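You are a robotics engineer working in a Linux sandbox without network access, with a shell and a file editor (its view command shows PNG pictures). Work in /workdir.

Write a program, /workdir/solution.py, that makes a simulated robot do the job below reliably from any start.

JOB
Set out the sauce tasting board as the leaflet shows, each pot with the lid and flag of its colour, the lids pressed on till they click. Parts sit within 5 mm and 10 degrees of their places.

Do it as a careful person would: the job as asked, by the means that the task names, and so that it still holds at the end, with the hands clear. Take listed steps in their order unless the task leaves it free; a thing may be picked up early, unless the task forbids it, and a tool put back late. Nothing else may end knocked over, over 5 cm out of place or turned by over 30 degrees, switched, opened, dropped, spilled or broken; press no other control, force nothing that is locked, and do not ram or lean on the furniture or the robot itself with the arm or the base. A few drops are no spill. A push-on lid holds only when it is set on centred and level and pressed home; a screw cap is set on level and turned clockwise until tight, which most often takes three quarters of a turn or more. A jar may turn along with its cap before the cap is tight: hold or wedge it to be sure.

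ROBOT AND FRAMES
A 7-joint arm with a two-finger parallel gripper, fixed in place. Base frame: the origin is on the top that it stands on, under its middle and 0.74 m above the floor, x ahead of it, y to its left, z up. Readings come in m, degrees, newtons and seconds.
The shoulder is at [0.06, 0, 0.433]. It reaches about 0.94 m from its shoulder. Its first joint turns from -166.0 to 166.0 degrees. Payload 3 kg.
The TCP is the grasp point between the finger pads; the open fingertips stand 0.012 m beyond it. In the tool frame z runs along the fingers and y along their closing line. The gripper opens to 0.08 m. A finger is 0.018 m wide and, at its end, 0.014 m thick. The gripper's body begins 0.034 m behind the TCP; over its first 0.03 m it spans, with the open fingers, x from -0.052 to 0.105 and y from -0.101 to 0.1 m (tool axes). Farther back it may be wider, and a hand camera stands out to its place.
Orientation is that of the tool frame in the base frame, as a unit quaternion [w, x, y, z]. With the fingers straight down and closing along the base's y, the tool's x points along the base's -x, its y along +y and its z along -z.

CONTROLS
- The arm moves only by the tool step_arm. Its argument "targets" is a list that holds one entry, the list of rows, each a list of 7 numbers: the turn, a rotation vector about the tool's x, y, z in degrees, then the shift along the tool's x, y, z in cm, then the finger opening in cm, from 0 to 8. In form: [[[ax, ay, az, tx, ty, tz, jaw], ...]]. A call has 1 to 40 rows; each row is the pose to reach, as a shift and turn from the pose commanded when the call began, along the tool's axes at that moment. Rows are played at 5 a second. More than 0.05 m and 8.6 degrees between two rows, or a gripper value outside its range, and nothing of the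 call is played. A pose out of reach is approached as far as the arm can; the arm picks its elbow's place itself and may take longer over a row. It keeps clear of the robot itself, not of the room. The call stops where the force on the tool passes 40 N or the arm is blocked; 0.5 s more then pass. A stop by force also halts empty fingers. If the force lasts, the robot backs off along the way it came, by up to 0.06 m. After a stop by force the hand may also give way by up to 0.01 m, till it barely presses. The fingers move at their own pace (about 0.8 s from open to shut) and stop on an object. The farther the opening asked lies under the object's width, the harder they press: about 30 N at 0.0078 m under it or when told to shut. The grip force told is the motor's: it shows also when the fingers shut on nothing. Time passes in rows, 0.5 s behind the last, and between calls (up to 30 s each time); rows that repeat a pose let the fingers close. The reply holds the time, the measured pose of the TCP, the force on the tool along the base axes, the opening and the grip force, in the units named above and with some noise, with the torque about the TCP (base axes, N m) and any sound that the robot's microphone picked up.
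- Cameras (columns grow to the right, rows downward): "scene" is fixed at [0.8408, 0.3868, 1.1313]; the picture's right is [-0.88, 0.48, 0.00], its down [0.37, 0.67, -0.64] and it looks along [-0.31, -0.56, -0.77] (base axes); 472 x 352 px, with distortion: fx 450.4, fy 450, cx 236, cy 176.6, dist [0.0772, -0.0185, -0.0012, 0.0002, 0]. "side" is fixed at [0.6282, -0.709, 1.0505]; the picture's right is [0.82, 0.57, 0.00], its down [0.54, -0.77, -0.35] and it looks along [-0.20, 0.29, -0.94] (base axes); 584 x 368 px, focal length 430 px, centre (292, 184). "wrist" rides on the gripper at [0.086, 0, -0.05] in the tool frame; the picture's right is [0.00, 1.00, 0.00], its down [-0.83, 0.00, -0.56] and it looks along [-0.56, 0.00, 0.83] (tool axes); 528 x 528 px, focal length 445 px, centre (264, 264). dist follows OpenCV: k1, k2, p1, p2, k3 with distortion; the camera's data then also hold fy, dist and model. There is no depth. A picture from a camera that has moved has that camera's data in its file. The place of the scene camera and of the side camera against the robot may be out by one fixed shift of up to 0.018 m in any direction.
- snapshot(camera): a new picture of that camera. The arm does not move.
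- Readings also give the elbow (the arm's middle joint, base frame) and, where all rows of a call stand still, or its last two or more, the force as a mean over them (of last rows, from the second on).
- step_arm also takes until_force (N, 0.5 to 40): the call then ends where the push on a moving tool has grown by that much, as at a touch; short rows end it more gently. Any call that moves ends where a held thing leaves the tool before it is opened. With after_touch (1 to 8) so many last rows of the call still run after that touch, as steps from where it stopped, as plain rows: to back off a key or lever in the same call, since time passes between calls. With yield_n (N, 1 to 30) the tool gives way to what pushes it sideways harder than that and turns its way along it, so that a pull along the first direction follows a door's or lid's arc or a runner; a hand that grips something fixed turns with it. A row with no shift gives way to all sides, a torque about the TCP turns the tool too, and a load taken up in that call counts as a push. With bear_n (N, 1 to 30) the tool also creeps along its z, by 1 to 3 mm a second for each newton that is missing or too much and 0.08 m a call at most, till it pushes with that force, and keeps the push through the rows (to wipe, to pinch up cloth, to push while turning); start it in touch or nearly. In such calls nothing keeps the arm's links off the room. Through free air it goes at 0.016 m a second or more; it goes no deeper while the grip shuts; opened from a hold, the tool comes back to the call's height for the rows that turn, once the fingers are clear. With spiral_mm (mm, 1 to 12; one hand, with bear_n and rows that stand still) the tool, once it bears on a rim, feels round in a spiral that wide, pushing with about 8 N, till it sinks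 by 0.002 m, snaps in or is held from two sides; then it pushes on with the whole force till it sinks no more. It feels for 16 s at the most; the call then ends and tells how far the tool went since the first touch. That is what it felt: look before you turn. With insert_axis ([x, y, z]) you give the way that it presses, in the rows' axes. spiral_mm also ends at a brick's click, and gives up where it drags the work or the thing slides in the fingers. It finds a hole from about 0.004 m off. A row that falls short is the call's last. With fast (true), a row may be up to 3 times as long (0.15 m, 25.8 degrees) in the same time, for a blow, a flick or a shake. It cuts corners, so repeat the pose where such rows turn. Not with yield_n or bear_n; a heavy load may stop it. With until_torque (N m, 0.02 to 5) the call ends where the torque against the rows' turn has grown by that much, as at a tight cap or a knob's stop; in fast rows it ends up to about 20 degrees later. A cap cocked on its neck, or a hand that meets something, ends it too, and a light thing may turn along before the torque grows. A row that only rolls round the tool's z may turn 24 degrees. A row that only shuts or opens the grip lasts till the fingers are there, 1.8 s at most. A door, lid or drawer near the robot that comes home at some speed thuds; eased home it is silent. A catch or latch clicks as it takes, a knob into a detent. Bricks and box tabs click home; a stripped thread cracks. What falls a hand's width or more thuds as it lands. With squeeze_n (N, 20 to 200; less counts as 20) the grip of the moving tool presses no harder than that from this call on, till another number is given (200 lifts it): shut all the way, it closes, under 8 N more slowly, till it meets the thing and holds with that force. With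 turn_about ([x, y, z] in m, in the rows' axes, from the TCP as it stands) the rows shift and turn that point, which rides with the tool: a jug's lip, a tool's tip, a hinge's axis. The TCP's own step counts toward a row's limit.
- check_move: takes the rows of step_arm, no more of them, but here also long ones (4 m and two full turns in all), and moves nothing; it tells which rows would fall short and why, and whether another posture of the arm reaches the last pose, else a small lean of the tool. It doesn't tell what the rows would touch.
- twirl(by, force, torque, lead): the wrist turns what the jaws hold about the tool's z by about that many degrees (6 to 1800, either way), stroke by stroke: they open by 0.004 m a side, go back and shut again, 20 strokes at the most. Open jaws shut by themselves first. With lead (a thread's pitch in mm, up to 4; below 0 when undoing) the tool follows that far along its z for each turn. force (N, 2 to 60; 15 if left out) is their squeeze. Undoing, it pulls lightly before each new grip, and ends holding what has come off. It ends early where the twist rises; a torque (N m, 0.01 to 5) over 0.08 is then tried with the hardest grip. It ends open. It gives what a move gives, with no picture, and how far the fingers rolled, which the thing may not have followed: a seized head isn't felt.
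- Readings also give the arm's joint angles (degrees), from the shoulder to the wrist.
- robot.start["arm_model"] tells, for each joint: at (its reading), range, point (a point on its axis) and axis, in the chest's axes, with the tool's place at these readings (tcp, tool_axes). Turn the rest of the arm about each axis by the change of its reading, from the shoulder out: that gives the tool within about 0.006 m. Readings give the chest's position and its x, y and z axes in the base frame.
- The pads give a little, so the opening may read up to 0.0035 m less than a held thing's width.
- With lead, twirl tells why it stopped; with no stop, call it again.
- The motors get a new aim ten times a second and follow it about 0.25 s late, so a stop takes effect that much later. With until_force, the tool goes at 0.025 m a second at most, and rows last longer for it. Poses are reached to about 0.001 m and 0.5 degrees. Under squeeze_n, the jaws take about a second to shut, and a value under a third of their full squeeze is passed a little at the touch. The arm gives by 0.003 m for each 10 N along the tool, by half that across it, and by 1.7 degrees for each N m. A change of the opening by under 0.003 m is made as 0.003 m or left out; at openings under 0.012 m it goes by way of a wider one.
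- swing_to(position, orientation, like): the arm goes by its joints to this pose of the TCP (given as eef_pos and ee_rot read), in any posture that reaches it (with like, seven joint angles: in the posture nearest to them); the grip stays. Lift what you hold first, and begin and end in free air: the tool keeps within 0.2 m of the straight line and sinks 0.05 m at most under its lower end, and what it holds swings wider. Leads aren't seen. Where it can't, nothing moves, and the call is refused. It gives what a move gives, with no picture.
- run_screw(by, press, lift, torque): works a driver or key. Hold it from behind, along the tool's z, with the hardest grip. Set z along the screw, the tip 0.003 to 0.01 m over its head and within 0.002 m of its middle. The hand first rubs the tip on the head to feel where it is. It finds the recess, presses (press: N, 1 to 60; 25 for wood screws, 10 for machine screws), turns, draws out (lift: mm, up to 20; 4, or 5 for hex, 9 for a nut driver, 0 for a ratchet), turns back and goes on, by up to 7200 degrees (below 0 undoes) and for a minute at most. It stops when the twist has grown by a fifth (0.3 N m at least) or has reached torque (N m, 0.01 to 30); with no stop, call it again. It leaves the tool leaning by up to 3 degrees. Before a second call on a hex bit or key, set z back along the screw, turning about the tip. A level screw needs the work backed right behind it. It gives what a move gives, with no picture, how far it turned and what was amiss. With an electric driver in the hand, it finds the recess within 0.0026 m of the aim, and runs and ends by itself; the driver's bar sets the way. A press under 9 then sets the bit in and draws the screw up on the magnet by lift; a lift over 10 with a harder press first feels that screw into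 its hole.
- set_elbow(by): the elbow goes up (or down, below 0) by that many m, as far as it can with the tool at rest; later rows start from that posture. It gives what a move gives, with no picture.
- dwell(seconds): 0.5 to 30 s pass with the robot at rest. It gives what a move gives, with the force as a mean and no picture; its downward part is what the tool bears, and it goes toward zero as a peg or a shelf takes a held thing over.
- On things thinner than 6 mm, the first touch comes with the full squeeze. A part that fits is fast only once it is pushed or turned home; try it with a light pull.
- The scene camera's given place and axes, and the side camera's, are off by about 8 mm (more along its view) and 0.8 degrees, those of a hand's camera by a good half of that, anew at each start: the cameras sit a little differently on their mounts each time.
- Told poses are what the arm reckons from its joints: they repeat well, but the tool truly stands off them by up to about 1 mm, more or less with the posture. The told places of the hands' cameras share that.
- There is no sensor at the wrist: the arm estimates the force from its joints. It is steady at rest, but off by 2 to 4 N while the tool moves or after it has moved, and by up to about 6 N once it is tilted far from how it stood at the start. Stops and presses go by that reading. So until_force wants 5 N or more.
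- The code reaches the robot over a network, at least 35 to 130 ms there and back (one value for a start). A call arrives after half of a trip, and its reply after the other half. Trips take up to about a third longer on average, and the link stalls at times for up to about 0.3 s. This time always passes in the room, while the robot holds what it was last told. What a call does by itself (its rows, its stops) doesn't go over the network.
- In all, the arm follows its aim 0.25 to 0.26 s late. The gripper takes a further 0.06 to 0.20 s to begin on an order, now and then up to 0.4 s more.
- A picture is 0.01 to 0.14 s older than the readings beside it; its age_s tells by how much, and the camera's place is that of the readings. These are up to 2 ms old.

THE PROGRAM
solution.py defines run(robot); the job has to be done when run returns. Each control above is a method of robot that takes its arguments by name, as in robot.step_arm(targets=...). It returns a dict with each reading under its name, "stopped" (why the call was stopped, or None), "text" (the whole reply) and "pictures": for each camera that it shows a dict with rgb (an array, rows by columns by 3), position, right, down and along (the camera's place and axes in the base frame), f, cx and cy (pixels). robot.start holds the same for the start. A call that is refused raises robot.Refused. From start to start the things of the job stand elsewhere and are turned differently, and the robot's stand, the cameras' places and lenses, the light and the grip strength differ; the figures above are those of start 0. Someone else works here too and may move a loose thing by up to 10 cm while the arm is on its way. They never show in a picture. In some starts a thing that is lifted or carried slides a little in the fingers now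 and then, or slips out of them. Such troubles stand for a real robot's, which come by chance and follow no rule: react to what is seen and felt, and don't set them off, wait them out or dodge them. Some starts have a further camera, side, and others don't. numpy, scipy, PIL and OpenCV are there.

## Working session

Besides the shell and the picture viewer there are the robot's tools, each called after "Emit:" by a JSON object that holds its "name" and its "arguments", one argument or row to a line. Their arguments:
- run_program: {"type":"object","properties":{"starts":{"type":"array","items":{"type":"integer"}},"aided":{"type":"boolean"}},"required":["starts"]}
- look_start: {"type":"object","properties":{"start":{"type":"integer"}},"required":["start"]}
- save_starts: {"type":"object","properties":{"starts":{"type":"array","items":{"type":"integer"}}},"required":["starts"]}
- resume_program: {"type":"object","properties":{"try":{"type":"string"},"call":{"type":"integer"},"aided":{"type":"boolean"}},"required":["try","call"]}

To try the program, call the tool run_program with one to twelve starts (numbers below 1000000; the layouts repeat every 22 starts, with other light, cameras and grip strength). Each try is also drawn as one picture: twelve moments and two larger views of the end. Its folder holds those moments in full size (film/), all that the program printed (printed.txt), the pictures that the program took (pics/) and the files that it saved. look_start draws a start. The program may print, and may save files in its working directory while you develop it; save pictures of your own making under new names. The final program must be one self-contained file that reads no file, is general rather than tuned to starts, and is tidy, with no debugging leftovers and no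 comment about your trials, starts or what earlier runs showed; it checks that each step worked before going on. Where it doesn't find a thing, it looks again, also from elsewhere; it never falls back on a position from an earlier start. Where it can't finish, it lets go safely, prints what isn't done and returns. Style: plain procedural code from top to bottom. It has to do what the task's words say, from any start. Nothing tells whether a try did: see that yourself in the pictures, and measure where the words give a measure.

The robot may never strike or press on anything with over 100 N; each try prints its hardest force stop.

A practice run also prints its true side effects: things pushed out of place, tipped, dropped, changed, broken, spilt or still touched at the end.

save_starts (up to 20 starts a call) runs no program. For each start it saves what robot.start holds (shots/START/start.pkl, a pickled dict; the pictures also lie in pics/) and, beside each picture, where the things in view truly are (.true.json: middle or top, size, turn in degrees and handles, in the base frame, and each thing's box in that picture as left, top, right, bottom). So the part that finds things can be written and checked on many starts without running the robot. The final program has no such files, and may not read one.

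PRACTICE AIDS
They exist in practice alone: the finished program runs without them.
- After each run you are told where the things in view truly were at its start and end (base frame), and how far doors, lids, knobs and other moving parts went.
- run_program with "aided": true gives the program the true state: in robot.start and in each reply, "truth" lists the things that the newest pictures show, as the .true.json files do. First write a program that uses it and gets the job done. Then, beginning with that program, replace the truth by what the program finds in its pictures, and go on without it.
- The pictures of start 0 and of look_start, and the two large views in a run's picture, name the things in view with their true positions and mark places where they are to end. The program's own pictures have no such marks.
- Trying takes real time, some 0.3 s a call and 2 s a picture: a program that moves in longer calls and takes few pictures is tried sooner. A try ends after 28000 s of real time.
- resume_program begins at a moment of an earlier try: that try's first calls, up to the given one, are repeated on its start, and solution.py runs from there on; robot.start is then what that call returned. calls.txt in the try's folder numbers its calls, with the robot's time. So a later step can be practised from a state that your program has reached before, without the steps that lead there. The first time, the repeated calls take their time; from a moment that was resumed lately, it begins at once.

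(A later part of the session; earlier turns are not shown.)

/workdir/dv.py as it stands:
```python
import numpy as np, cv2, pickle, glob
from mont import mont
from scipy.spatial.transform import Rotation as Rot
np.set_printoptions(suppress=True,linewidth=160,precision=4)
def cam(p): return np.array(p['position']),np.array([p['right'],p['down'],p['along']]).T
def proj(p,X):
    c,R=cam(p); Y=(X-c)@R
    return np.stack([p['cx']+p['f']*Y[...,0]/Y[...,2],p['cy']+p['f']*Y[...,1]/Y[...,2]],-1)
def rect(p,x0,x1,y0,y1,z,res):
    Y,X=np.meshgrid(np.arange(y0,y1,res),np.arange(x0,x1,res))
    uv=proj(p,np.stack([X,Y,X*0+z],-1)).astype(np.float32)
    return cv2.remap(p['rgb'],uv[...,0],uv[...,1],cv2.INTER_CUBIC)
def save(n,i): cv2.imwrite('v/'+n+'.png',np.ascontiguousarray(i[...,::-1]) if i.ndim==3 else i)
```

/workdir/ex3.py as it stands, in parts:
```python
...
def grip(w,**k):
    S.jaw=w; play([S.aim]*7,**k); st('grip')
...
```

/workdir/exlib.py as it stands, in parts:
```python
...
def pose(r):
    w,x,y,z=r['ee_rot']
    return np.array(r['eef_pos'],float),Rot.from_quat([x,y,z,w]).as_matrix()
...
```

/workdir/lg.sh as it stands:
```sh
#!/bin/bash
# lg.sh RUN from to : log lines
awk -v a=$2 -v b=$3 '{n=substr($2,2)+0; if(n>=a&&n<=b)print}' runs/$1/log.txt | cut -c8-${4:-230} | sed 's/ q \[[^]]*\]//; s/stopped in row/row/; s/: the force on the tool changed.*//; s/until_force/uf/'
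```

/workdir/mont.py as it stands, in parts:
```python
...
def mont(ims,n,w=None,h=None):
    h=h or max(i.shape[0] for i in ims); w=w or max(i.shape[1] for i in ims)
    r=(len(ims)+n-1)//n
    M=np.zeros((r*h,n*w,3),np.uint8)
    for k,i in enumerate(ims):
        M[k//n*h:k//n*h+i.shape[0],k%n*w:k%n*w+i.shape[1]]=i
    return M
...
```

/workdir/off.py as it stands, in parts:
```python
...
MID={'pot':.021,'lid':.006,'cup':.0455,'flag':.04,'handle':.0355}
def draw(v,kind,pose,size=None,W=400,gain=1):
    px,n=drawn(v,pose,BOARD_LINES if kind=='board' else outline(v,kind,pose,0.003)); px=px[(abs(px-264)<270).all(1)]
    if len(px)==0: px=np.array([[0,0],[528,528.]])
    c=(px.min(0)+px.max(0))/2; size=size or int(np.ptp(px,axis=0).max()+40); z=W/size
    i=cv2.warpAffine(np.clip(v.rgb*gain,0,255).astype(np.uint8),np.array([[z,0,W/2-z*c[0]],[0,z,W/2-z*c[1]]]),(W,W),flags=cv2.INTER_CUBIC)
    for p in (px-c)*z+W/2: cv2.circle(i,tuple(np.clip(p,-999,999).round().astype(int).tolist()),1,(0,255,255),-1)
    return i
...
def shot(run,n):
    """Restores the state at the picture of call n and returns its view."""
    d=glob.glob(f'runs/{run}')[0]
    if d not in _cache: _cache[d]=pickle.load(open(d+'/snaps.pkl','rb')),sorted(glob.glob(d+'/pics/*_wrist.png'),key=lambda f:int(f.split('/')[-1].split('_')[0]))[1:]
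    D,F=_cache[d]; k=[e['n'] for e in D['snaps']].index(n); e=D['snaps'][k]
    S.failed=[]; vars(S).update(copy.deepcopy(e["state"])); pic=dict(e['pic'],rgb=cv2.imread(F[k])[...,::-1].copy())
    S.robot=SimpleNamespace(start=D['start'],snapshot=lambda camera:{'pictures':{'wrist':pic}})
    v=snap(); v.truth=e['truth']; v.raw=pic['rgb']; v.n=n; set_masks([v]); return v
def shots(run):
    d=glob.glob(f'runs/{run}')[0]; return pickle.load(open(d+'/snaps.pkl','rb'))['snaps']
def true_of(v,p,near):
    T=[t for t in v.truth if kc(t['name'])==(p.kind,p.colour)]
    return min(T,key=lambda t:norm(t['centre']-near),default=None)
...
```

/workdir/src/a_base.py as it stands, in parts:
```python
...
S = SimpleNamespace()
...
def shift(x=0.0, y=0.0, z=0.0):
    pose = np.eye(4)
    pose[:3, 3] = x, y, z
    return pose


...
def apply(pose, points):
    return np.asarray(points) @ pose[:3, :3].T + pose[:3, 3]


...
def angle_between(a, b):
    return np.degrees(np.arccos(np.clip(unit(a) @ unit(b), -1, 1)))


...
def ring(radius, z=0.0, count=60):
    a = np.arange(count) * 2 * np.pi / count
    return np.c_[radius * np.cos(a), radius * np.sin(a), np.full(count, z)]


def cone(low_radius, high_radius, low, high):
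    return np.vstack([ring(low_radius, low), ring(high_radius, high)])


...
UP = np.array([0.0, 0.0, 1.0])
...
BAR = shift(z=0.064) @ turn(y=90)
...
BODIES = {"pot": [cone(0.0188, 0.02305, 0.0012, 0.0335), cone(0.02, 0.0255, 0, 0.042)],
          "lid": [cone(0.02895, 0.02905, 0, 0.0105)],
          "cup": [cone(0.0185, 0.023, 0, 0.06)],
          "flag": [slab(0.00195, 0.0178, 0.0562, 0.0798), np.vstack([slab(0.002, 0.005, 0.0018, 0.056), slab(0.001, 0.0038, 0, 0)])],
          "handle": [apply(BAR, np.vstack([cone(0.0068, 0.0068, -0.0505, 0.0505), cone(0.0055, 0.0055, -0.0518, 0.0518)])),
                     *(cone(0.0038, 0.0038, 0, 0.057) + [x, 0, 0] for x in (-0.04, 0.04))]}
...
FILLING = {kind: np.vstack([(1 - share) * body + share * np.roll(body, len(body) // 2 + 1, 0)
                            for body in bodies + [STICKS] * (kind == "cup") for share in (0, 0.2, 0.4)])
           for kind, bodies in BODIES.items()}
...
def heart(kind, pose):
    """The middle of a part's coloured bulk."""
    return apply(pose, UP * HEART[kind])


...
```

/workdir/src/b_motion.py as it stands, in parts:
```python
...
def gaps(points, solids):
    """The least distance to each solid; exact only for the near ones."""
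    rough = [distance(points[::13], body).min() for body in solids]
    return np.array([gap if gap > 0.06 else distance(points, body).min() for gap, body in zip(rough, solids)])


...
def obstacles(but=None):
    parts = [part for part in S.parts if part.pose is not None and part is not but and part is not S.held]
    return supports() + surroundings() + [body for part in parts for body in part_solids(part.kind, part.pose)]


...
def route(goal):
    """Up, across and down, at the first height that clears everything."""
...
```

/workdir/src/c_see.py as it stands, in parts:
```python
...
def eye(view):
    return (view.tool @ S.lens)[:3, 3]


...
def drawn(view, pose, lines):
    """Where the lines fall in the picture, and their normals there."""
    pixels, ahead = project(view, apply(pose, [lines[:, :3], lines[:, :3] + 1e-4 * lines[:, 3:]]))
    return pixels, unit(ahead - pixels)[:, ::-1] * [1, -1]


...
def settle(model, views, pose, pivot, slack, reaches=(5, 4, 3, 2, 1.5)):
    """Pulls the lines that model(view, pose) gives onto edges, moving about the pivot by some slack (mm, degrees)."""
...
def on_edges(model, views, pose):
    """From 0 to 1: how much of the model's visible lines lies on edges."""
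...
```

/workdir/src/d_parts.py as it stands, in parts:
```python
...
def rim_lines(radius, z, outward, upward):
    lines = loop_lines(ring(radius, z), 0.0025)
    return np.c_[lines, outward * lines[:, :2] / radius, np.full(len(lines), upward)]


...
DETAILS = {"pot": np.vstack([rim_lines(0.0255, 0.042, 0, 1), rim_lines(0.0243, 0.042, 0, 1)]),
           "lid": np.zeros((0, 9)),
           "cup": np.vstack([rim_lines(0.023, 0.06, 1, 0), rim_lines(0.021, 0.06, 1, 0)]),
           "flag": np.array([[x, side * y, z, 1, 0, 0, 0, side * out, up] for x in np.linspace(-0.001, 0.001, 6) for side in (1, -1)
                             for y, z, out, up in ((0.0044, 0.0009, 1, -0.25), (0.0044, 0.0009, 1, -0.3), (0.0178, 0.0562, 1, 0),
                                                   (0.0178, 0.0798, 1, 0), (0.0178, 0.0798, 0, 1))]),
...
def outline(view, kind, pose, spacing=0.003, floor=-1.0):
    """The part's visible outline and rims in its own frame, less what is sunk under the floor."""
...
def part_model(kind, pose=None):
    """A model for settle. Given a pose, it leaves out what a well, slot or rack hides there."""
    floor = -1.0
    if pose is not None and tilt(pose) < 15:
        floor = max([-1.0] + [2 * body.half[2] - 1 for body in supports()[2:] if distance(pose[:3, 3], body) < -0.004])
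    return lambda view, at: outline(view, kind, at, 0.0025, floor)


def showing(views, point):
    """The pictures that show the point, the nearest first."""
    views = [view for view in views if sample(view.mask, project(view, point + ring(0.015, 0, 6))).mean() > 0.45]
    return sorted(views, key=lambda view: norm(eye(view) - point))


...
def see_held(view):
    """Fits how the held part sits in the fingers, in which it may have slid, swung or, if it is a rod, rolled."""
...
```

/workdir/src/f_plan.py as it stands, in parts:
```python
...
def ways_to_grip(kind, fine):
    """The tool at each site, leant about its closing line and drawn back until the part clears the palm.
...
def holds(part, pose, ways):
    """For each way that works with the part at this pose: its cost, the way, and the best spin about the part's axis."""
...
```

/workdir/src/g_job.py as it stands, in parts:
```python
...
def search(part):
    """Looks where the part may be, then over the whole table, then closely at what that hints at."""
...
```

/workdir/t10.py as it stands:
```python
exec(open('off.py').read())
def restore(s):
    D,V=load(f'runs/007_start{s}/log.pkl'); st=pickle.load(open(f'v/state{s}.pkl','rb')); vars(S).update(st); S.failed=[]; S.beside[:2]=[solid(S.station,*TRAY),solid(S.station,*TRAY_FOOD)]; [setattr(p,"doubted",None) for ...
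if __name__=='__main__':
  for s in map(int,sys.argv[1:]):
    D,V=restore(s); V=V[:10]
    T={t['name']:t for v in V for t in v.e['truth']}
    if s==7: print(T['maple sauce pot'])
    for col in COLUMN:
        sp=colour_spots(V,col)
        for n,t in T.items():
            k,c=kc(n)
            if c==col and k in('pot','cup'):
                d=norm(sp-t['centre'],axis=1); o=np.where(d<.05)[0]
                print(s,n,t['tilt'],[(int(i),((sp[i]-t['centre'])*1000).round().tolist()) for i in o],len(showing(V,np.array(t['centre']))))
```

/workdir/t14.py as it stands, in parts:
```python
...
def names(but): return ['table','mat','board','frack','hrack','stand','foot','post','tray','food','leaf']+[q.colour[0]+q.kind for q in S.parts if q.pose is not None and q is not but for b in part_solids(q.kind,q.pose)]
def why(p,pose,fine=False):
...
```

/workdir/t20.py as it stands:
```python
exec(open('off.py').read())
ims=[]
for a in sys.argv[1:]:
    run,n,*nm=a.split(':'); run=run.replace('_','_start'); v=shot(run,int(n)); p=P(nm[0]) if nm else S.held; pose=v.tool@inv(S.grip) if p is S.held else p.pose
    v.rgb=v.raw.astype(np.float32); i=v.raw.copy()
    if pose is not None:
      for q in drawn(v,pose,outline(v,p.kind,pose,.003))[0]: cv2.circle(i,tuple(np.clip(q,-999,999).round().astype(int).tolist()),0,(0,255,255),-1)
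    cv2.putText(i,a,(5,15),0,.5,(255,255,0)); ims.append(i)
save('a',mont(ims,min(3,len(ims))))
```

```bash
cd /workdir && cat > t31.py <<'EOF'
exec(open('t14.py').read())
ims=[]
for a in sys.argv[1:]:
    run,nm=a.split(':'); run=run.replace('_','_start'); N=[e['n'] for e in shots(run)][-9:]
    V=[shot(run,n) for n in N]; p=P(nm)
    print(a,'base',heart(p.kind,p.pose)*1e3,'station',apply(inv(S.station),heart(p.kind,p.pose))*1000,'axis',p.pose[:3,2])
    why(p,p.pose,True); pk=holds(p,p.pose,ways_to_grip(p.kind,True)); print(' picks',len(pk),[(round(c,1),round(angle_between(-w.pose[:3,2],UP))) for c,w,s in pk][:8])
    v=showing(V,heart(p.kind,p.pose)); ims.append(draw(v[0],p.kind,p.pose,size=330,W=400))
save('a',mont(ims,3))
EOF
python3 t31.py 018_0:green_cup 018_14:green_cup 018_20:green_cup
```

```text
018_0:green_cup base [ 181.04 -787.1    21.53] station [ -95.14 -427.36   21.53] axis [-0.01 -1.    0.07]
 unreachable 348 reachable 272
  way97 b96 spin12 lean10 strain0.0 tips table 15 palm mat 46
  way86 b96 spin0 lean10 strain0.0 tips table 15 palm mat 33
  way73 b90 spin12 lean4 strain0.0 tips table 14 palm mat 49
  way66 b90 spin0 lean4 strain0.0 tips table 14 palm mat 43
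 picks 39 [(np.float64(2.4), 108), (np.float64(0.2), 102), (np.float64(0.2), 96), (np.float64(0.3), 96), (np.float64(0.3), 102), (np.float64(0.5), 108), (np.float64(0.6), 114), (np.float64(1.8), 108)]
018_14:green_cup base [ 332.51 -793.62   21.85] station [   7.94 -433.73   21.85] axis [ 0.05 -1.    0.06]
 unreachable 514 reachable 104
  way49 b102 spin12 lean15 strain0.3 tips table 12 palm mat 39
  way40 b102 spin0 lean15 strain0.3 tips table 12 palm mat 22
  way76 b108 spin12 lean21 strain0.2 tips table 12 palm mat 33
  way77 b114 spin12 lean27 strain0.0 tips table 12 palm mat 26
 picks 16 [(np.float64(1.2), 114), (np.float64(1.1), 108), (np.float64(0.3), 102), (np.float64(0.4), 102), (np.float64(0.4), 108), (np.float64(0.6), 114), (np.float64(0.8), 120), (np.float64(1.6), 126)]
018_20:green_cup base [ 294.27 -779.09   22.14] station [ -30.81 -419.13   22.14] axis [-0.   -1.    0.04]
 unreachable 412 reachable 208
  way98 b102 spin12 lean14 strain0.6 tips table 14 palm mat 42
  way85 b102 spin0 lean14 strain0.6 tips table 14 palm mat 25
  way75 b102 spin12 lean14 strain0.0 tips table 14 palm mat 41
  way64 b102 spin0 lean14 strain0.0 tips table 14 palm mat 24
 picks 34 [(np.float64(4.8), 114), (np.float64(1.2), 108), (np.float64(0.5), 102), (np.float64(0.7), 102), (np.float64(0.4), 108), (np.float64(0.6), 114), (np.float64(0.7), 108), (np.float64(0.2), 102)]
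```

View /workdir/v/a.png

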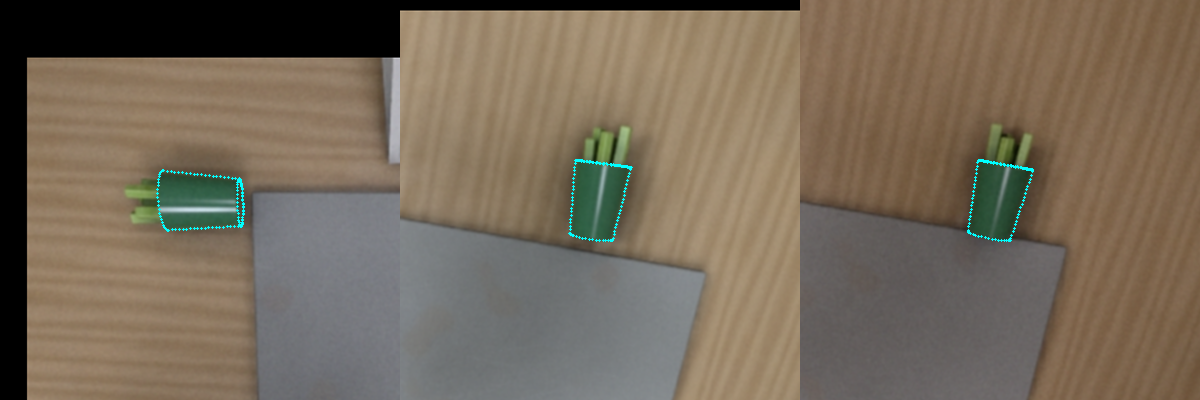

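```bash
cd /workdir && ./lg.sh 018_start18 295 350 170 | grep -v "check:\|   t: \|see_board\|\. fit [a-z]*_\(lid\|flag\|handle\|pot\)"; python3 t20.py 018_18:321:green_cup 018_18:330 018_18:335:green_cup
```

```text
#295  confirm orange_cup 0.13 at [177 362 67] tilt 0 err [-0.2 0.1 0.4] ttilt 0 moved [-0.1 -0.2 0.1] inplace
#295 == PLAN green_cup PARK cost 9.0 lean 48,48 
#297   . step_ 16  [266.3 21.6 113.8] F [0 1 -2] w59.2  
#299  confirm green_cup 0.05 at [215 22 55] tilt 0 err [-0.1 0.1 0.2] ttilt 0 moved [-0.1 -0.0 0.0] 
#300  . step_ 15 {'uf': 9} [221.9 22.0 74.1] F [0 -1 -1] w59.2  
#301  . step_ 7 {'squeeze_n': 20} [222.3 22.8 73.9] F [-0 -1 -1] w44.9  
#302  . step_ 7  [221.8 22.7 113.0] F [0 1 -3] w44.9  
#304   . step_ 9  [397.5 -48.9 104.6] F [0 1 -2] w44.9  
#305  see_held [-0.3 -0.2 -1.3][0.0 9.9 0.0] [0.64, 0.64, 0.64, 0.65, 0.7] at [389 -52 88] tilt 10 err [-2.4 -0.5 2.1] ttilt 0
#306  . step_ 17 {'uf': 6} [397.0 -48.4 76.8] F [1 1 -1] w44.7 STOP row 12
#307  . step_ 7  [397.0 -48.4 76.8] F [1 1 -1] w58.7  
#308  . step_ 6  [431.5 -38.7 124.5] F [1 0 -2] w58.7  
#309  !confirm green_cup -0.18 LOST was at [390 -50 55] tilt 0 err [-9.0 -0.7 0.2] ttilt 0 
#311  . step_ 21  [394.3 26.2 313.0] F [1 1 -1] w79.6  
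#314  . step_ 13  [360.1 -46.4 321.7] F [1 1 -1] w79.6  
#317  . step_ 15  [393.7 -125.6 312.4] F [0 0 -1] w79.6  
#318  . fit green_cup 31 0.10 at [399 -49 57] tilt 0 err [-0.5 0.2 1.6] ttilt 0
#318 find_parts 3 lost: []
#318 == PLAN green_cup final cost 2.0 lean 12,12 
#318   swing
#319    . step_ 2  [393.6 -125.5 312.4] F [0 0 -1] w58.7  
#320    . swing   [429.8 -45.0 299.9] F [1 1 -0] w58.7  
#321   . step_ 6  [412.6 -46.4 133.6] F [1 0 -2] w58.7  
#323  confirm green_cup 0.06 at [399 -49 55] tilt 0 err [-0.4 0.3 0.2] ttilt 0 moved [0.1 0.1 0.0] 
#324  . step_ 14 {'uf': 9} [401.0 -48.3 74.5] F [0 1 0] w58.7  
#325  . step_ 7 {'squeeze_n': 20} [401.0 -48.3 74.5] F [0 1 -0] w45.1  
#326  . step_ 7  [401.0 -48.4 114.4] F [1 -0 -2] w45.1  
#328    . step_ 20  [179.9 220.0 131.0] F [-2 2 0] w44.9  
#329   see_held [0.0 -0.0 0.0][-0.0 -0.0 -0.0] [-0.01, 0.13, 0.08, 0.19, 0.19] at [177 219 112] tilt 0 err [-10.5 -2.5 -7.3] ttilt 56
#330   . step_ 7 {'uf': 8} [178.2 219.5 108.3] F [-6 0 2] w44.9  
#331   see_held [0.0 -0.0 0.0][-0.0 -0.0 -0.0] [0.05, -0.01, 0.06, 0.08, 0.07] at [176 219 89] tilt 0 err [-12.2 -2.1 -13.0] ttilt 79
#332   . step_ 15 {'uf': 6} [179.0 219.4 81.7] F [-3 0 -0] w44.9  
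#332  insert green_cup pecks 1 
#333  . step_ 7  [180.7 219.9 81.6] F [0 1 -0] w58.8  
#334  . step_ 7  [192.7 222.5 140.4] F [1 0 -1] w58.8  
#335  !confirm green_cup -0.49 LOST was at [177 218 67] tilt 0 err [-4.1 -1.6 11.0] ttilt 91 
#336  swing
#337   . step_ 6  [209.1 227.6 300.3] F [1 0 -1] w79.8  
#338   . swing   [216.5 332.8 307.6] F [-0 0 0] w79.8  
#339  . step_ 3  [216.5 332.7 307.5] F [0 0 0] w79.8  
#341  swing
#342   . step_ 2  [216.4 332.8 307.5] F [0 0 0] w79.8  
#343   . swing   [188.3 232.6 334.7] F [1 0 0] w79.8  
#344  . step_ 3  [188.3 232.6 334.7] F [1 0 0] w79.8  
#347  . step_ 20  [296.9 220.4 306.8] F [0 0 -0] w79.8  
#348  . fit green_cup 31 0.20 at [181 221 56] tilt 92 err [-0.0 0.7 0.3] ttilt 91
#348  . fit orange_cup 1 0.10 at [177 363 68] tilt 1 err [0.4 0.8 0.9] ttilt 0
#348 find_parts 3 lost: []
#349  swing
#350   . step_ 2  [297.0 220.4 306.9] F [0 0 -0] w79.8  Traceback (most recent call last):
  File "/workdir/t20.py", line 4, in <module>
    run,n,*nm=a.split(':'); run=run.replace('_','_start'); v=shot(run,int(n)); p=P(nm[0]) if nm else S.held; pose=v.tool@inv(S.grip) if p is S.held else p.pose
                                                             ~~~~^^^^^^^^^^^^
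  File "<string>", line 30, in shot
ValueError: 321 is not in list
```

```bash
cd /workdir && python3 t20.py 018_18:305 018_18:329 018_18:348:green_cup; grep "#32[6-9] \|#330 " runs/018_start18/log.txt | grep step | cut -c1-140; grep -n "^ *328" runs/018_start18/calls.txt | cut -c1-300
```

```text
 613.2 #326  . step_ 7  [401.0 -48.4 114.4] F [1 -0 -2] w45.1 q [-5 18 -3 156 -8 18 -8]  
 618.9 #328    . step_ 20  [179.9 220.0 131.0] F [-2 2 0] w44.9 q [29 9 33 173 29 9 19]  
 621.5 #330   . step_ 7 {'until_force': 8} [178.2 219.5 108.3] F [-6 0 2] w44.9 q [33 16 27 171 26 3 20]  
328:328 618.9 s step_arm
```

View /workdir/v/a.png

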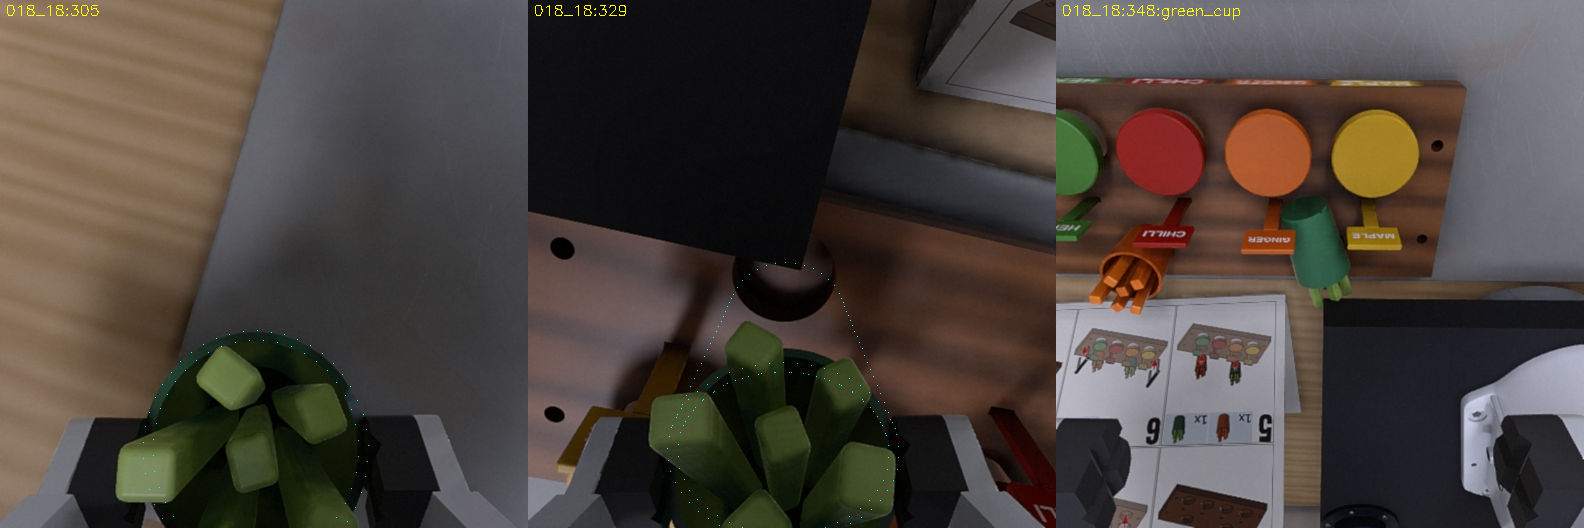

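```bash
cd /workdir && cat > t32.py <<'EOF'
exec(open('t14.py').read())
def ray(v,px): T=v.tool@S.lens; return T[:3,3],T[:3,:3]@np.r_[(np.array(px)-v.centre)/v.f,1]
for n,px in ((329,(274,269)),(348,(268,327)),(348,(268,299))):
    v=shot('018_start18',n); o,d=ray(v,px); print(n,o*1e3,[(o+d*(z-o[2])/d[2])*1e3 for z in (0,.101)])
v=shot('018_start18',329); goal=S.aim.copy(); grip=S.grip
v=shot('018_start18',323); S.held=P('green_cup'); S.grip=grip; S.aim=shift(z=.04)@S.aim@shift(z=.06); S.jaw=0; S.reply['width']=.045
N=names(None)
for t in route(goal):
    g=gaps(apply(t@inv(S.grip),FILLING['cup']),obstacles()); print(t[:3,3]*1e3,g.argmin(),round(g.min()*1e3))
EOF
python3 t32.py | awk 'NR<4||NR%3==0||NR>36'
```

```text
329 [109.86 204.81 194.4 ] [array([186.77, 229.08,   0.  ]), array([146.81, 216.47, 101.  ])]
348 [381.32 219.12 351.84] [array([ 49.82, 213.79,   0.  ]), array([144.98, 215.32, 101.  ])]
348 [381.32 219.12 351.84] [array([ 88.87, 214.33,   0.  ]), array([172.82, 215.7 , 101.  ])]
[407.56 -35.34 189.99] 1 115
[403.82   0.83 189.99] 1 115
[396.38  35.85 189.99] 2 104
[385.45  69.34 189.99] 2 89
[371.25 100.96 189.99] 19 83
[354.06 130.41 189.99] 19 57
[334.18 157.4  189.99] 19 57
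[311.91 181.72 189.99] 20 57
[287.61 203.14 189.99] 23 45
[261.62 221.53 189.99] 23 25
[234.31 236.76 189.99] 23 24
[224.98 241.12 189.99] 25 24
[215.56 245.13 189.99] 25 24
[206.06 248.77 189.99] 25 24
[201.07 245.69 159.99] 25 -2
[179.77 219.32 129.99] 5 9
```

```bash
cd /workdir && awk '{n=substr($2,2)+0; if(n>=78&&n<=88)print}' runs/018_start12/log.txt | cut -c8-250; grep -h "out of reach" runs/018_start9/log.txt runs/018_start12/log.txt | cut -c8-260 | sed -n '1p;$p'; grep -h REFUSED runs/018*/log.txt | cut -c1-250;  ./lg.sh 018_start12 228 244 150 | grep -v "check:\|   t: \|uf': 8\|see_board"
```

```text
#78  confirm orange_pot 0.19 at [427 -613 33] tilt 81 err [-2.1 0.7 0.0] ttilt 80 moved [-1.2 0.1 0.6] 
#78 == PLAN orange_pot final cost 7.2 lean 47,36 
#79   check: would fall short: row 18, 20 (row 18: the arm is stretched; short by 0.006 m and 333.0 degrees; no clear posture reaches the last pose from here; it does with the tool turned by [-15.0, -16.0, 20.0] degrees about the base axes)
#79   swing
#80    . step_ 7  [407.3 -626.4 300.3] F [1 -0 -2] w64.4 q [-52 39 -16 82 26 63 72]  
#81    . swing   [541.3 -527.9 300.4] F [-1 3 -1] w64.4 q [-33 60 -8 48 -32 99 -76]  
#82   . step_ 8  [487.2 -583.5 86.3] F [-1 2 -0] w64.4 q [-40 90 -11 26 -29 89 -76]  ['out of reach, approached as far as the arm can: row 7 (row 7: the arm is stretched; short by 0.011 m and 0.0 degrees)']
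#84  confirm orange_pot 0.06 at [430 -616 33] tilt 81 err [1.4 -1.6 0.2] ttilt 80 moved [3.5 -2.2 0.2] 
#85  . step_ 16 {'until_force': 9} [477.5 -590.4 69.8] F [-1 1 -1] w64.4 q [-36 91 -27 30 -12 84 -78]  ['out of reach, approached as far as the arm can: row 6 (row 6: the arm is stretched; short by 0.006 m and 0.0 degrees)']
#86  . step_ 12 {'until_force': 9} [476.3 -590.7 67.9] F [-1 0 0] w64.4 q [-36 90 -27 31 -13 84 -78]  ['out of reach, approached as far as the arm can: row 2 (row 2: the arm is stretched; short by 0.005 m and 0.0 degrees)']
#86  !lose orange_pot
#87  . step_ 7  [476.3 -591.0 67.9] F [-0 0 1] w64.4 q [-37 92 -27 28 -13 85 -78]  
#88  . step_ 7  [486.5 -585.0 81.2] F [-0 2 -1] w64.4 q [-36 91 -28 27 -11 86 -79]  ['out of reach, approached as far as the arm can: row 3 (row 3: the arm is stretched; short by 0.012 m and 0.0 degrees)']
#355  . step_ 15 {'until_force': 9} [93.6 -725.8 79.1] F [0 0 -3] w55.0 q [-94 85 8 30 9 84 -94]  ['out of reach, approached as far as the arm can: row 2 (row 2: the arm is stretched; short by 0.005 m and 0.0 degrees)']
#375    . step_ 5  [280.1 -247.7 272.0] F [0 1 -3] w58.9 q [-94 6 53 140 163 -33 -118]  ['out of reach, approached as far as the arm can: row 4 (row 4: joint 5, 6 at its end (1 is at the shoulder); short by 0.009 m and 1.0 degrees)']
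 214.3 #116    !!REFUSED swing_to it found no way there; nothing moved
 161.7 #93    !!REFUSED swing_to it found no way there; nothing moved
#228   . step_ 8  [250.1 38.5 86.2] F [1 -0 -1] w67.5  
#230  confirm red_lid 0.08 at [234 22 16] tilt 0 err [-2.8 -0.9 -1.0] ttilt 2 moved [-2.5 0.5 0.0] 
#231  . step_ 15 {'uf': 9} [236.0 24.6 29.1] F [0 1 -1] w67.5  
#232  . step_ 7 {'squeeze_n': 40} [236.0 24.6 29.2] F [0 1 -1] w56.6  
#233  . step_ 7  [235.6 24.3 68.6] F [-1 1 -2] w56.6  
#235    . step_ 19  [315.7 -327.5 113.7] F [0 0 -1] w56.6  
#236   see_held [0.5 -1.6 -2.9][1.0 0.7 -0.3] [0.28, 0.69, 0.7, 0.69, 0.69] at [316 -325 103] tilt 1 err [-0.0 0.9 1.0] ttilt 2
#238   see_held [0.5 0.0 -0.4][0.2 0.4 -0.1] [0.77, 0.77, 0.77, 0.77, 0.77] at [319 -325 78] tilt 1 err [0.7 1.5 1.4] ttilt 1
#239   . step_ 12 {'uf': 6} [319.8 -327.4 78.4] F [-1 2 1] w56.6 STOP row 8: the force on the t
#240   . step_ 11 {'uf': 27} [319.2 -327.2 77.4] F [0 1 2] w56.6 STOP row 7: the force on the t
#240  insert red_lid pecks 1 
#241  . step_ 7  [320.0 -326.6 77.2] F [-0 0 -0] w66.7  
#242  . step_ 7  [333.9 -340.3 133.6] F [0 1 0] w66.7  
#243  !confirm red_lid -0.20 LOST was at [320 -325 64] tilt 0 err [2.1 0.5 -1.6] ttilt 11 
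#244  swing
```

```bash
cd /workdir && cat > st.py <<'EOF'
import re,glob,sys,numpy as np
from collections import defaultdict
C=defaultdict(list); H=defaultdict(list)
for f in glob.glob(f'runs/{sys.argv[1]}*/log.txt'):
    k=None
    for l in open(f):
        m=re.search(r'PLAN \w+_([a-z]+)',l)
        if m: k=m[1]
        m=re.search(r'#(\d+) +!?confirm \w+_([a-z]+)\S* (\S+) .*tilt (\d+) err \[(.*?)\] ttilt (\d+)',l)
        if m:
            e=np.linalg.norm([float(x) for x in m[5].split()]); dt=abs(int(m[4])-int(m[6])); bad=e>3.5 or dt>6
            C[m[2]+('*' if 'inplace' in l else '')].append(float(m[3])) if not bad else print('bad confirm',f.split('/')[1],m[1],m[2],m[3],round(e,1),dt)
        m=re.search(r'#(\d+) +see_held \S.*?\]\[.*?\] \[(.*?)\].*tilt (\d+) err \[(.*?)\] ttilt (\d+)',l)
        if m:
            e=np.linalg.norm([float(x) for x in m[4].split()]); dt=abs(int(m[3])-int(m[5])); H[k+(' bad' if e>3.5 or dt>4 else '')].append(max(map(float,m[2].split(','))))
for n,D in (('confirm',C),('held',H)):
    for k in sorted(D): print(n,k,len(D[k]),np.percentile(D[k],[0,5,25,50,100]).round(2))
EOF
python3 st.py 018
```

```text
bad confirm 018_start7 149 lid -0.14 5.2 12
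bad confirm 018_start7 295 flag -0.03 3.5 4
bad confirm 018_start18 309 cup -0.18 9.0 0
bad confirm 018_start18 335 cup -0.49 11.8 91
bad confirm 018_start16 256 flag 0.04 3.6 4
bad confirm 018_start16 301 cup -0.05 5.2 1
bad confirm 018_start16 312 cup -0.50 17.5 0
bad confirm 018_start12 243 lid -0.20 2.7 11
bad confirm 018_start9 52 pot -0.45 75.0 0
bad confirm 018_start9 185 lid -0.07 5.3 11
bad confirm 018_start20 310 cup 0.06 3.7 0
confirm cup 28 [-0.01  0.01  0.06  0.1   0.17]
confirm cup* 18 [-0.01  0.01  0.05  0.1   0.14]
confirm flag 55 [0.   0.01 0.03 0.06 0.14]
confirm flag* 38 [-0.05 -0.02  0.05  0.1   0.17]
confirm handle 14 [0.12 0.13 0.16 0.2  0.24]
confirm handle* 14 [0.15 0.16 0.18 0.19 0.22]
confirm lid 49 [0.08 0.1  0.12 0.13 0.15]
confirm lid* 48 [0.08 0.09 0.11 0.12 0.14]
confirm pot 69 [0.03 0.05 0.11 0.15 0.36]
confirm pot* 48 [0.06 0.14 0.18 0.23 0.4 ]
held cup 40 [0.25 0.44 0.54 0.56 0.73]
held cup bad 4 [0.08 0.1  0.16 0.35 0.7 ]
held flag 101 [0.51 0.57 0.61 0.64 0.75]
held flag bad 18 [0.33 0.42 0.52 0.58 0.64]
held handle 33 [0.48 0.54 0.6  0.64 0.72]
held handle bad 6 [0.4  0.43 0.52 0.54 0.67]
held lid 122 [0.67 0.7  0.76 0.78 0.84]
held lid bad 5 [0.11 0.16 0.35 0.46 0.49]
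held pot 105 [0.44 0.54 0.65 0.69 0.77]
held pot bad 1 [0.52 0.52 0.52 0.52 0.52]
```

```bash
cd /workdir && for s in 7 16 1; do awk '/PLAN black_handle/{p=1} p' runs/018_start$s/log.txt | grep "PLAN\|see_held\|confirm\|force': 6\|force': 14\|correct_h" | cut -c8-175 | sed 's/ q \[[^]]*\]//; s/STOP.*/STOP/; s/ \[[0-9., -]*,[0-9., -]*\]//; s/step_ [0-9]* {.until_force.://' | grep -v inplace; done
```

```text
#361 == PLAN black_handle+ final cost 5.6 lean 24,24 
#367  confirm black_handle+ 0.23 at [238 -120 46] tilt 0 err [0.1 0.3 -0.5] ttilt 0 moved [0.3 0.5 0.0] 
#373   see_held [1.4 -1.0 -1.2][-0.5 0.0 0.3] at [276 -205 103] tilt 1 err [2.0 0.5 0.9] ttilt 0
#375   see_held [-0.1 -0.0 0.0][-0.1 -0.1 -0.0] at [275 -205 80] tilt 0 err [1.8 0.4 0.7] ttilt 0
#376   .  6} [274.2 -204.8 102.2] F [1 1 -0] w13.0 STOP
#378   see_held [-0.1 0.0 0.1][-0.0 -0.1 0.0] at [275 -204 79] tilt 0 err [1.5 -0.2 0.1] ttilt 0
#379   .  6} [274.4 -205.9 102.2] F [1 1 -1] w13.0 STOP
#381   see_held [0.3 -0.0 -0.2][0.1 0.1 -0.0] at [275 -204 79] tilt 0 err [2.0 0.5 0.7] ttilt 0
#382   .  6} [275.4 -204.9 88.4] F [1 -0 0] w13.0 STOP
#385 == PLAN black_handle- final cost 8.3 lean 27,27 
#389  confirm black_handle- 0.19 at [239 -40 46] tilt 0 err [0.6 0.2 -0.5] ttilt 0 moved [0.7 0.5 0.0] 
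#396   see_held [0.9 -0.9 -1.0][-0.9 0.1 0.5] at [273 -516 102] tilt 1 err [-2.9 -1.3 0.4] ttilt 1
#398   see_held [0.8 -0.1 -0.6][-0.1 0.3 0.1] at [272 -517 79] tilt 0 err [-3.7 -1.5 0.2] ttilt 1
#399   .  6} [272.4 -516.6 101.1] F [0 -0 -0] w13.0 STOP
#401   see_held [-0.5 0.0 0.3][-0.1 0.1 0.2] at [275 -518 78] tilt 0 err [-3.3 -1.8 0.1] ttilt 0
#402   .  6} [273.3 -517.6 101.1] F [0 -1 -0] w13.0 STOP
#404   see_held [0.2 -0.0 -0.2][-0.0 0.1 0.0] at [273 -517 79] tilt 0 err [-4.1 -2.1 0.8] ttilt 0
#405   .  6} [271.4 -516.5 87.2] F [-1 0 0] w13.0 STOP
#337 == PLAN black_handle+ final cost 7.0 lean 24,24 
#342  confirm black_handle+ 0.22 at [239 -120 46] tilt 0 err [1.4 -0.3 -0.5] ttilt 0 moved [0.7 0.2 0.0] 
#348   see_held [1.4 -0.2 -0.9][0.2 0.3 -0.0] at [278 -205 103] tilt 1 err [2.9 -0.6 0.5] ttilt 0
#350   see_held [0.3 -0.0 -0.2][-0.1 0.1 0.0] at [277 -204 79] tilt 1 err [3.7 -0.3 0.7] ttilt 0
#351   .  6} [274.7 -205.0 102.7] F [-3 -2 0] w12.9 STOP
#353   see_held [-0.2 0.0 0.1][0.1 0.0 -0.0] at [276 -204 79] tilt 1 err [2.8 -0.3 0.9] ttilt 1
#354   .  6} [274.3 -204.9 102.9] F [-2 -4 -1] w12.9 STOP
#356   see_held [0.2 -0.0 -0.1][-0.0 0.1 -0.0] at [276 -204 79] tilt 0 err [3.0 -0.4 -0.2] ttilt 0
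#357   .  6} [276.4 -204.8 88.9] F [-2 -4 1] w12.9 STOP
#360 == PLAN black_handle- final cost 9.0 lean 27,27 
#364  confirm black_handle- 0.18 at [240 -40 46] tilt 0 err [1.5 0.3 -0.5] ttilt 0 moved [0.8 0.8 0.0] 
#372   see_held [1.5 -0.2 -0.9][-0.1 -0.1 0.0] at [276 -517 102] tilt 0 err [-1.9 -1.1 -0.1] ttilt 0
#374   see_held [-0.5 0.0 0.2][0.1 0.2 0.0] at [277 -517 79] tilt 0 err [-1.4 -0.9 0.2] ttilt 0
#375   .  6} [276.4 -516.7 101.4] F [-2 2 -1] w13.3 STOP
#377   see_held [0.3 -0.0 -0.2][-0.0 0.2 0.0] at [275 -517 79] tilt 0 err [-2.2 -0.7 0.5] ttilt 0
#378   .  6} [274.9 -517.1 101.3] F [-2 2 -2] w13.3 STOP
#380   see_held [-0.0 0.0 0.0][-0.1 0.1 0.0] at [276 -516 79] tilt 0 err [-1.4 -0.3 -0.2] ttilt 0
#381   .  6} [274.4 -516.4 87.4] F [-0 2 1] w13.3 STOP
#324 == PLAN black_handle+ final cost 7.0 lean 24,24 
#329  confirm black_handle+ 0.21 at [239 -120 46] tilt 0 err [0.6 -0.1 -0.5] ttilt 0 moved [0.9 0.2 0.0] 
#335   see_held [0.7 -0.1 -0.7][-0.1 -0.5 -0.0] at [276 -205 102] tilt 0 err [1.8 -0.2 0.6] ttilt 0
#337   see_held [0.1 0.0 -0.0][-0.0 -0.1 0.0] at [276 -205 78] tilt 0 err [1.8 0.4 0.5] ttilt 0
#338   .  6} [275.4 -204.2 102.0] F [-1 -2 -2] w13.0 STOP
#340   see_held [0.2 -0.0 -0.0][0.0 0.0 0.0] at [276 -205 79] tilt 0 err [1.9 -0.6 0.7] ttilt 0
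#341   .  6} [276.8 -205.3 88.2] F [-1 -2 -0] w13.0 STOP
#344 == PLAN black_handle- final cost 8.9 lean 38,38 
#349  confirm black_handle- 0.15 at [238 -41 46] tilt 0 err [-0.2 -0.7 -0.5] ttilt 0 moved [-0.0 -0.4 0.0] 
#355   see_held [1.1 0.1 -1.7][-0.3 -0.7 -0.1] at [274 -518 101] tilt 1 err [-1.3 -1.7 2.2] ttilt 0
#357   see_held [-0.7 0.0 1.5][0.6 0.5 -0.0] at [273 -516 76] tilt 1 err [-0.3 -1.4 0.9] ttilt 1
#358   .  6} [273.2 -518.5 102.4] F [1 -2 -0] w13.0 STOP
#360   see_held [0.4 -0.0 -0.9][-0.6 -0.5 -0.1] at [275 -517 79] tilt 1 err [-1.0 -0.9 1.3] ttilt 0
#361   .  6} [276.1 -518.1 89.2] F [1 -2 0] w13.0 STOP
#362   .  14} [275.6 -519.0 88.5] F [1 -3 -1] w13.0 STOP
```

```bash
cd /workdir && cat > t33.py <<'EOF'
exec(open('off.py').read())
ims=[]
for a in sys.argv[1:]:
    run,n=a.split(':'); run=run.replace('_','_start'); v=shot(run,int(n)); p=S.held; see_held(v); pose=v.tool@inv(S.grip)
    c=apply(pose,UP*MID[p.kind]); t=true_of(v,p,c); tp=shift(*t['centre']-c)@pose
    z=1.7; i=cv2.resize(((v.raw/255)**.6*255).astype(np.uint8),None,fx=z,fy=z,interpolation=cv2.INTER_CUBIC)
    for q,col in((pose,(0,255,255)),(tp,(255,255,0))):
        for px in drawn(v,q,outline(v,p.kind,q,.0025))[0]: cv2.circle(i,tuple(np.clip((px+.5)*z-.5,-999,2999).round().astype(int).tolist()),1,col,-1)
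    ims.append(i[:,200:700])
save('a',np.hstack(ims))
EOF
python3 t33.py 018_16:350 018_7:398
```

```text
(no output)
```

View /workdir/v/a.png

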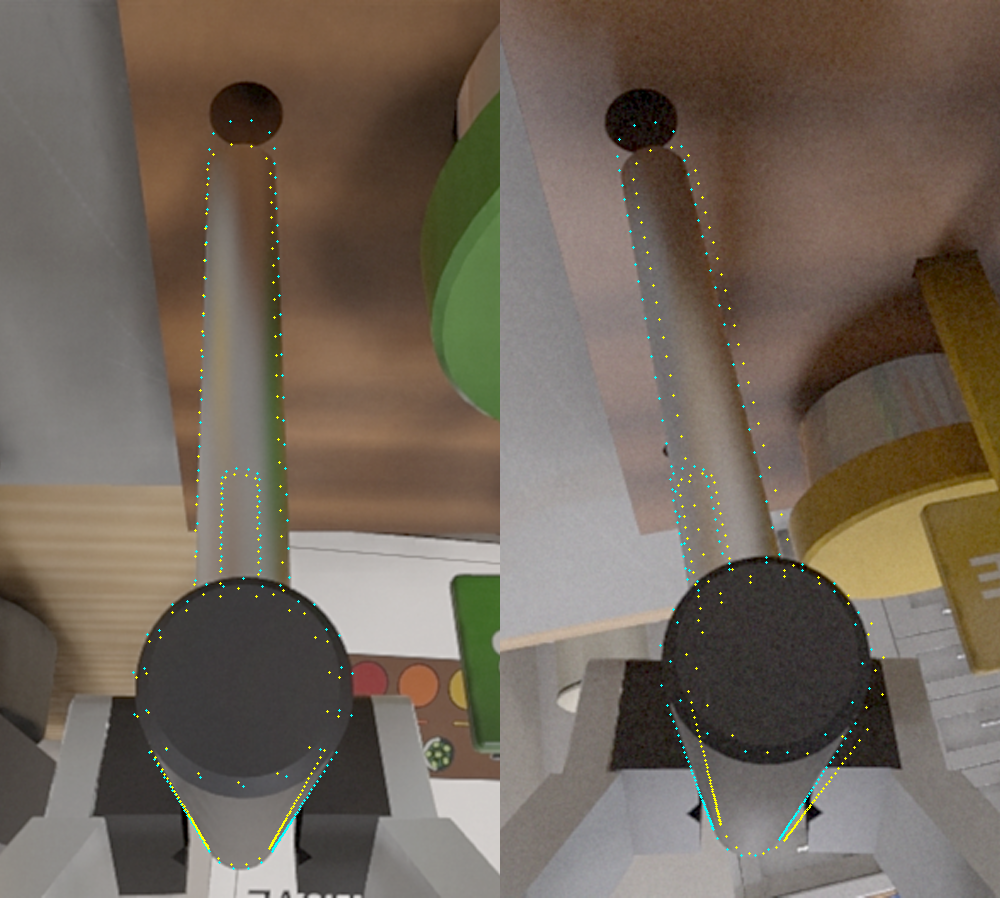

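```bash
cd /workdir && cat > t34.py <<'EOF'
exec(open('off.py').read())
D=[]
for d in sorted(glob.glob('runs/018*'))+sorted(glob.glob('runs/014*')):
    run=d[5:]
    L=[e['n'] for e in shots(run) if e['state']['held'] is not None and e['state']['held'].kind=='handle' and e['state']['grip'][2,0]<.1]
    for n in L[:1]+L[-1:]:
        v=shot(run,n); p=S.held; see_held(v); pose=v.tool@inv(S.grip); c=apply(pose,UP*.0355); t=true_of(v,p,c)
        if t and norm(t['centre']-c)<.006: D.append((v,S.lens.copy(),pose,np.array(t['centre']),S.grip[2,0]))
print(len(D),t['size'])
def setm(r,h,c,lr,lc,rim):
    BODIES['handle']=[apply(BAR,np.vstack([cone(r,r,-h+c,h-c),cone(r-c,r-c,-h,h)])),*(np.vstack([cone(lr,lr,lc,.057),ring(lr-lc)])+[x,0,0] for x in(-.04,.04))]
    DETAILS['handle']=np.vstack([rim_lines(rim,h*e,0,e) for e in(1,-1)])@np.kron(np.eye(3),BAR[:3,:3].T)+.064*np.eye(9)[2]
def ev(*m):
    setm(*np.array(m)/1e3); R=[]
    for v,lens,pose,c,g in D:
        S.lens=lens; mod=part_model('handle'); e=(c-apply(pose,UP*.0355))@pose[:3,0]; q=pose@shift(e)
        q=settle(mod,[v],q,v.tool,[1.5,.7,1.5,3,1.5,.3]); e=(apply(q,UP*.0355)-c)@q[:3,:3]; e[0]*=np.sign(q[:3,0]@v.tool[:3,0]); R.append([on_edges(mod,[v],q),*e*1e3])
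    R=np.array(R); print(m,round(R[:,0].mean(),3),R.mean(0)[1:],R.std(0)[1:])
for m in [(6.8,51.8,1.3,3.8,.01,6),(7,52,.8,4,1.3,6.2),(7,52,.5,4,1.3,6.5),(7,52,1.3,4,1.3,5.7),(7,52,.1,4,1.3,7),(7,53,.8,4,1.3,6.2),(7,54,1.3,4,1.3,5.7),(7.2,52,.8,4,1.3,6.4),(7,52,.8,3.8,1.3,6.2),(7,52,.8,4,.8,6.2),(6.8,54,.8,4,1.3,6)]: ev(*m)
EOF
python3 t34.py
```

```text
19 [0.014, 0.104, 0.071]
(6.8, 51.8, 1.3, 3.8, 0.01, 6) 0.589 [1.53 0.15 0.67] [0.69 1.3  0.84]
(7, 52, 0.8, 4, 1.3, 6.2) 0.614 [0.02 0.12 0.29] [0.59 1.18 0.73]
(7, 52, 0.5, 4, 1.3, 6.5) 0.618 [0.04 0.12 0.31] [0.6  1.18 0.73]
(7, 52, 1.3, 4, 1.3, 5.7) 0.588 [0.05 0.12 0.28] [0.61 1.2  0.77]
(7, 52, 0.1, 4, 1.3, 7) 0.64 [-0.04  0.1   0.32] [0.57 1.17 0.72]
(7, 53, 0.8, 4, 1.3, 6.2) 0.603 [0.01 0.1  0.32] [0.61 1.2  0.77]
(7, 54, 1.3, 4, 1.3, 5.7) 0.594 [0.09 0.11 0.41] [0.59 1.22 0.81]
(7.2, 52, 0.8, 4, 1.3, 6.4) 0.602 [-0.05  0.11  0.18] [0.6  1.19 0.64]
(7, 52, 0.8, 3.8, 1.3, 6.2) 0.59 [0.72 0.18 0.46] [0.74 1.16 0.8 ]
(7, 52, 0.8, 4, 0.8, 6.2) 0.619 [-0.28  0.12  0.27] [0.62 1.21 0.72]
(6.8, 54, 0.8, 4, 1.3, 6) 0.6 [0.19 0.11 0.56] [0.59 1.19 0.83]
```

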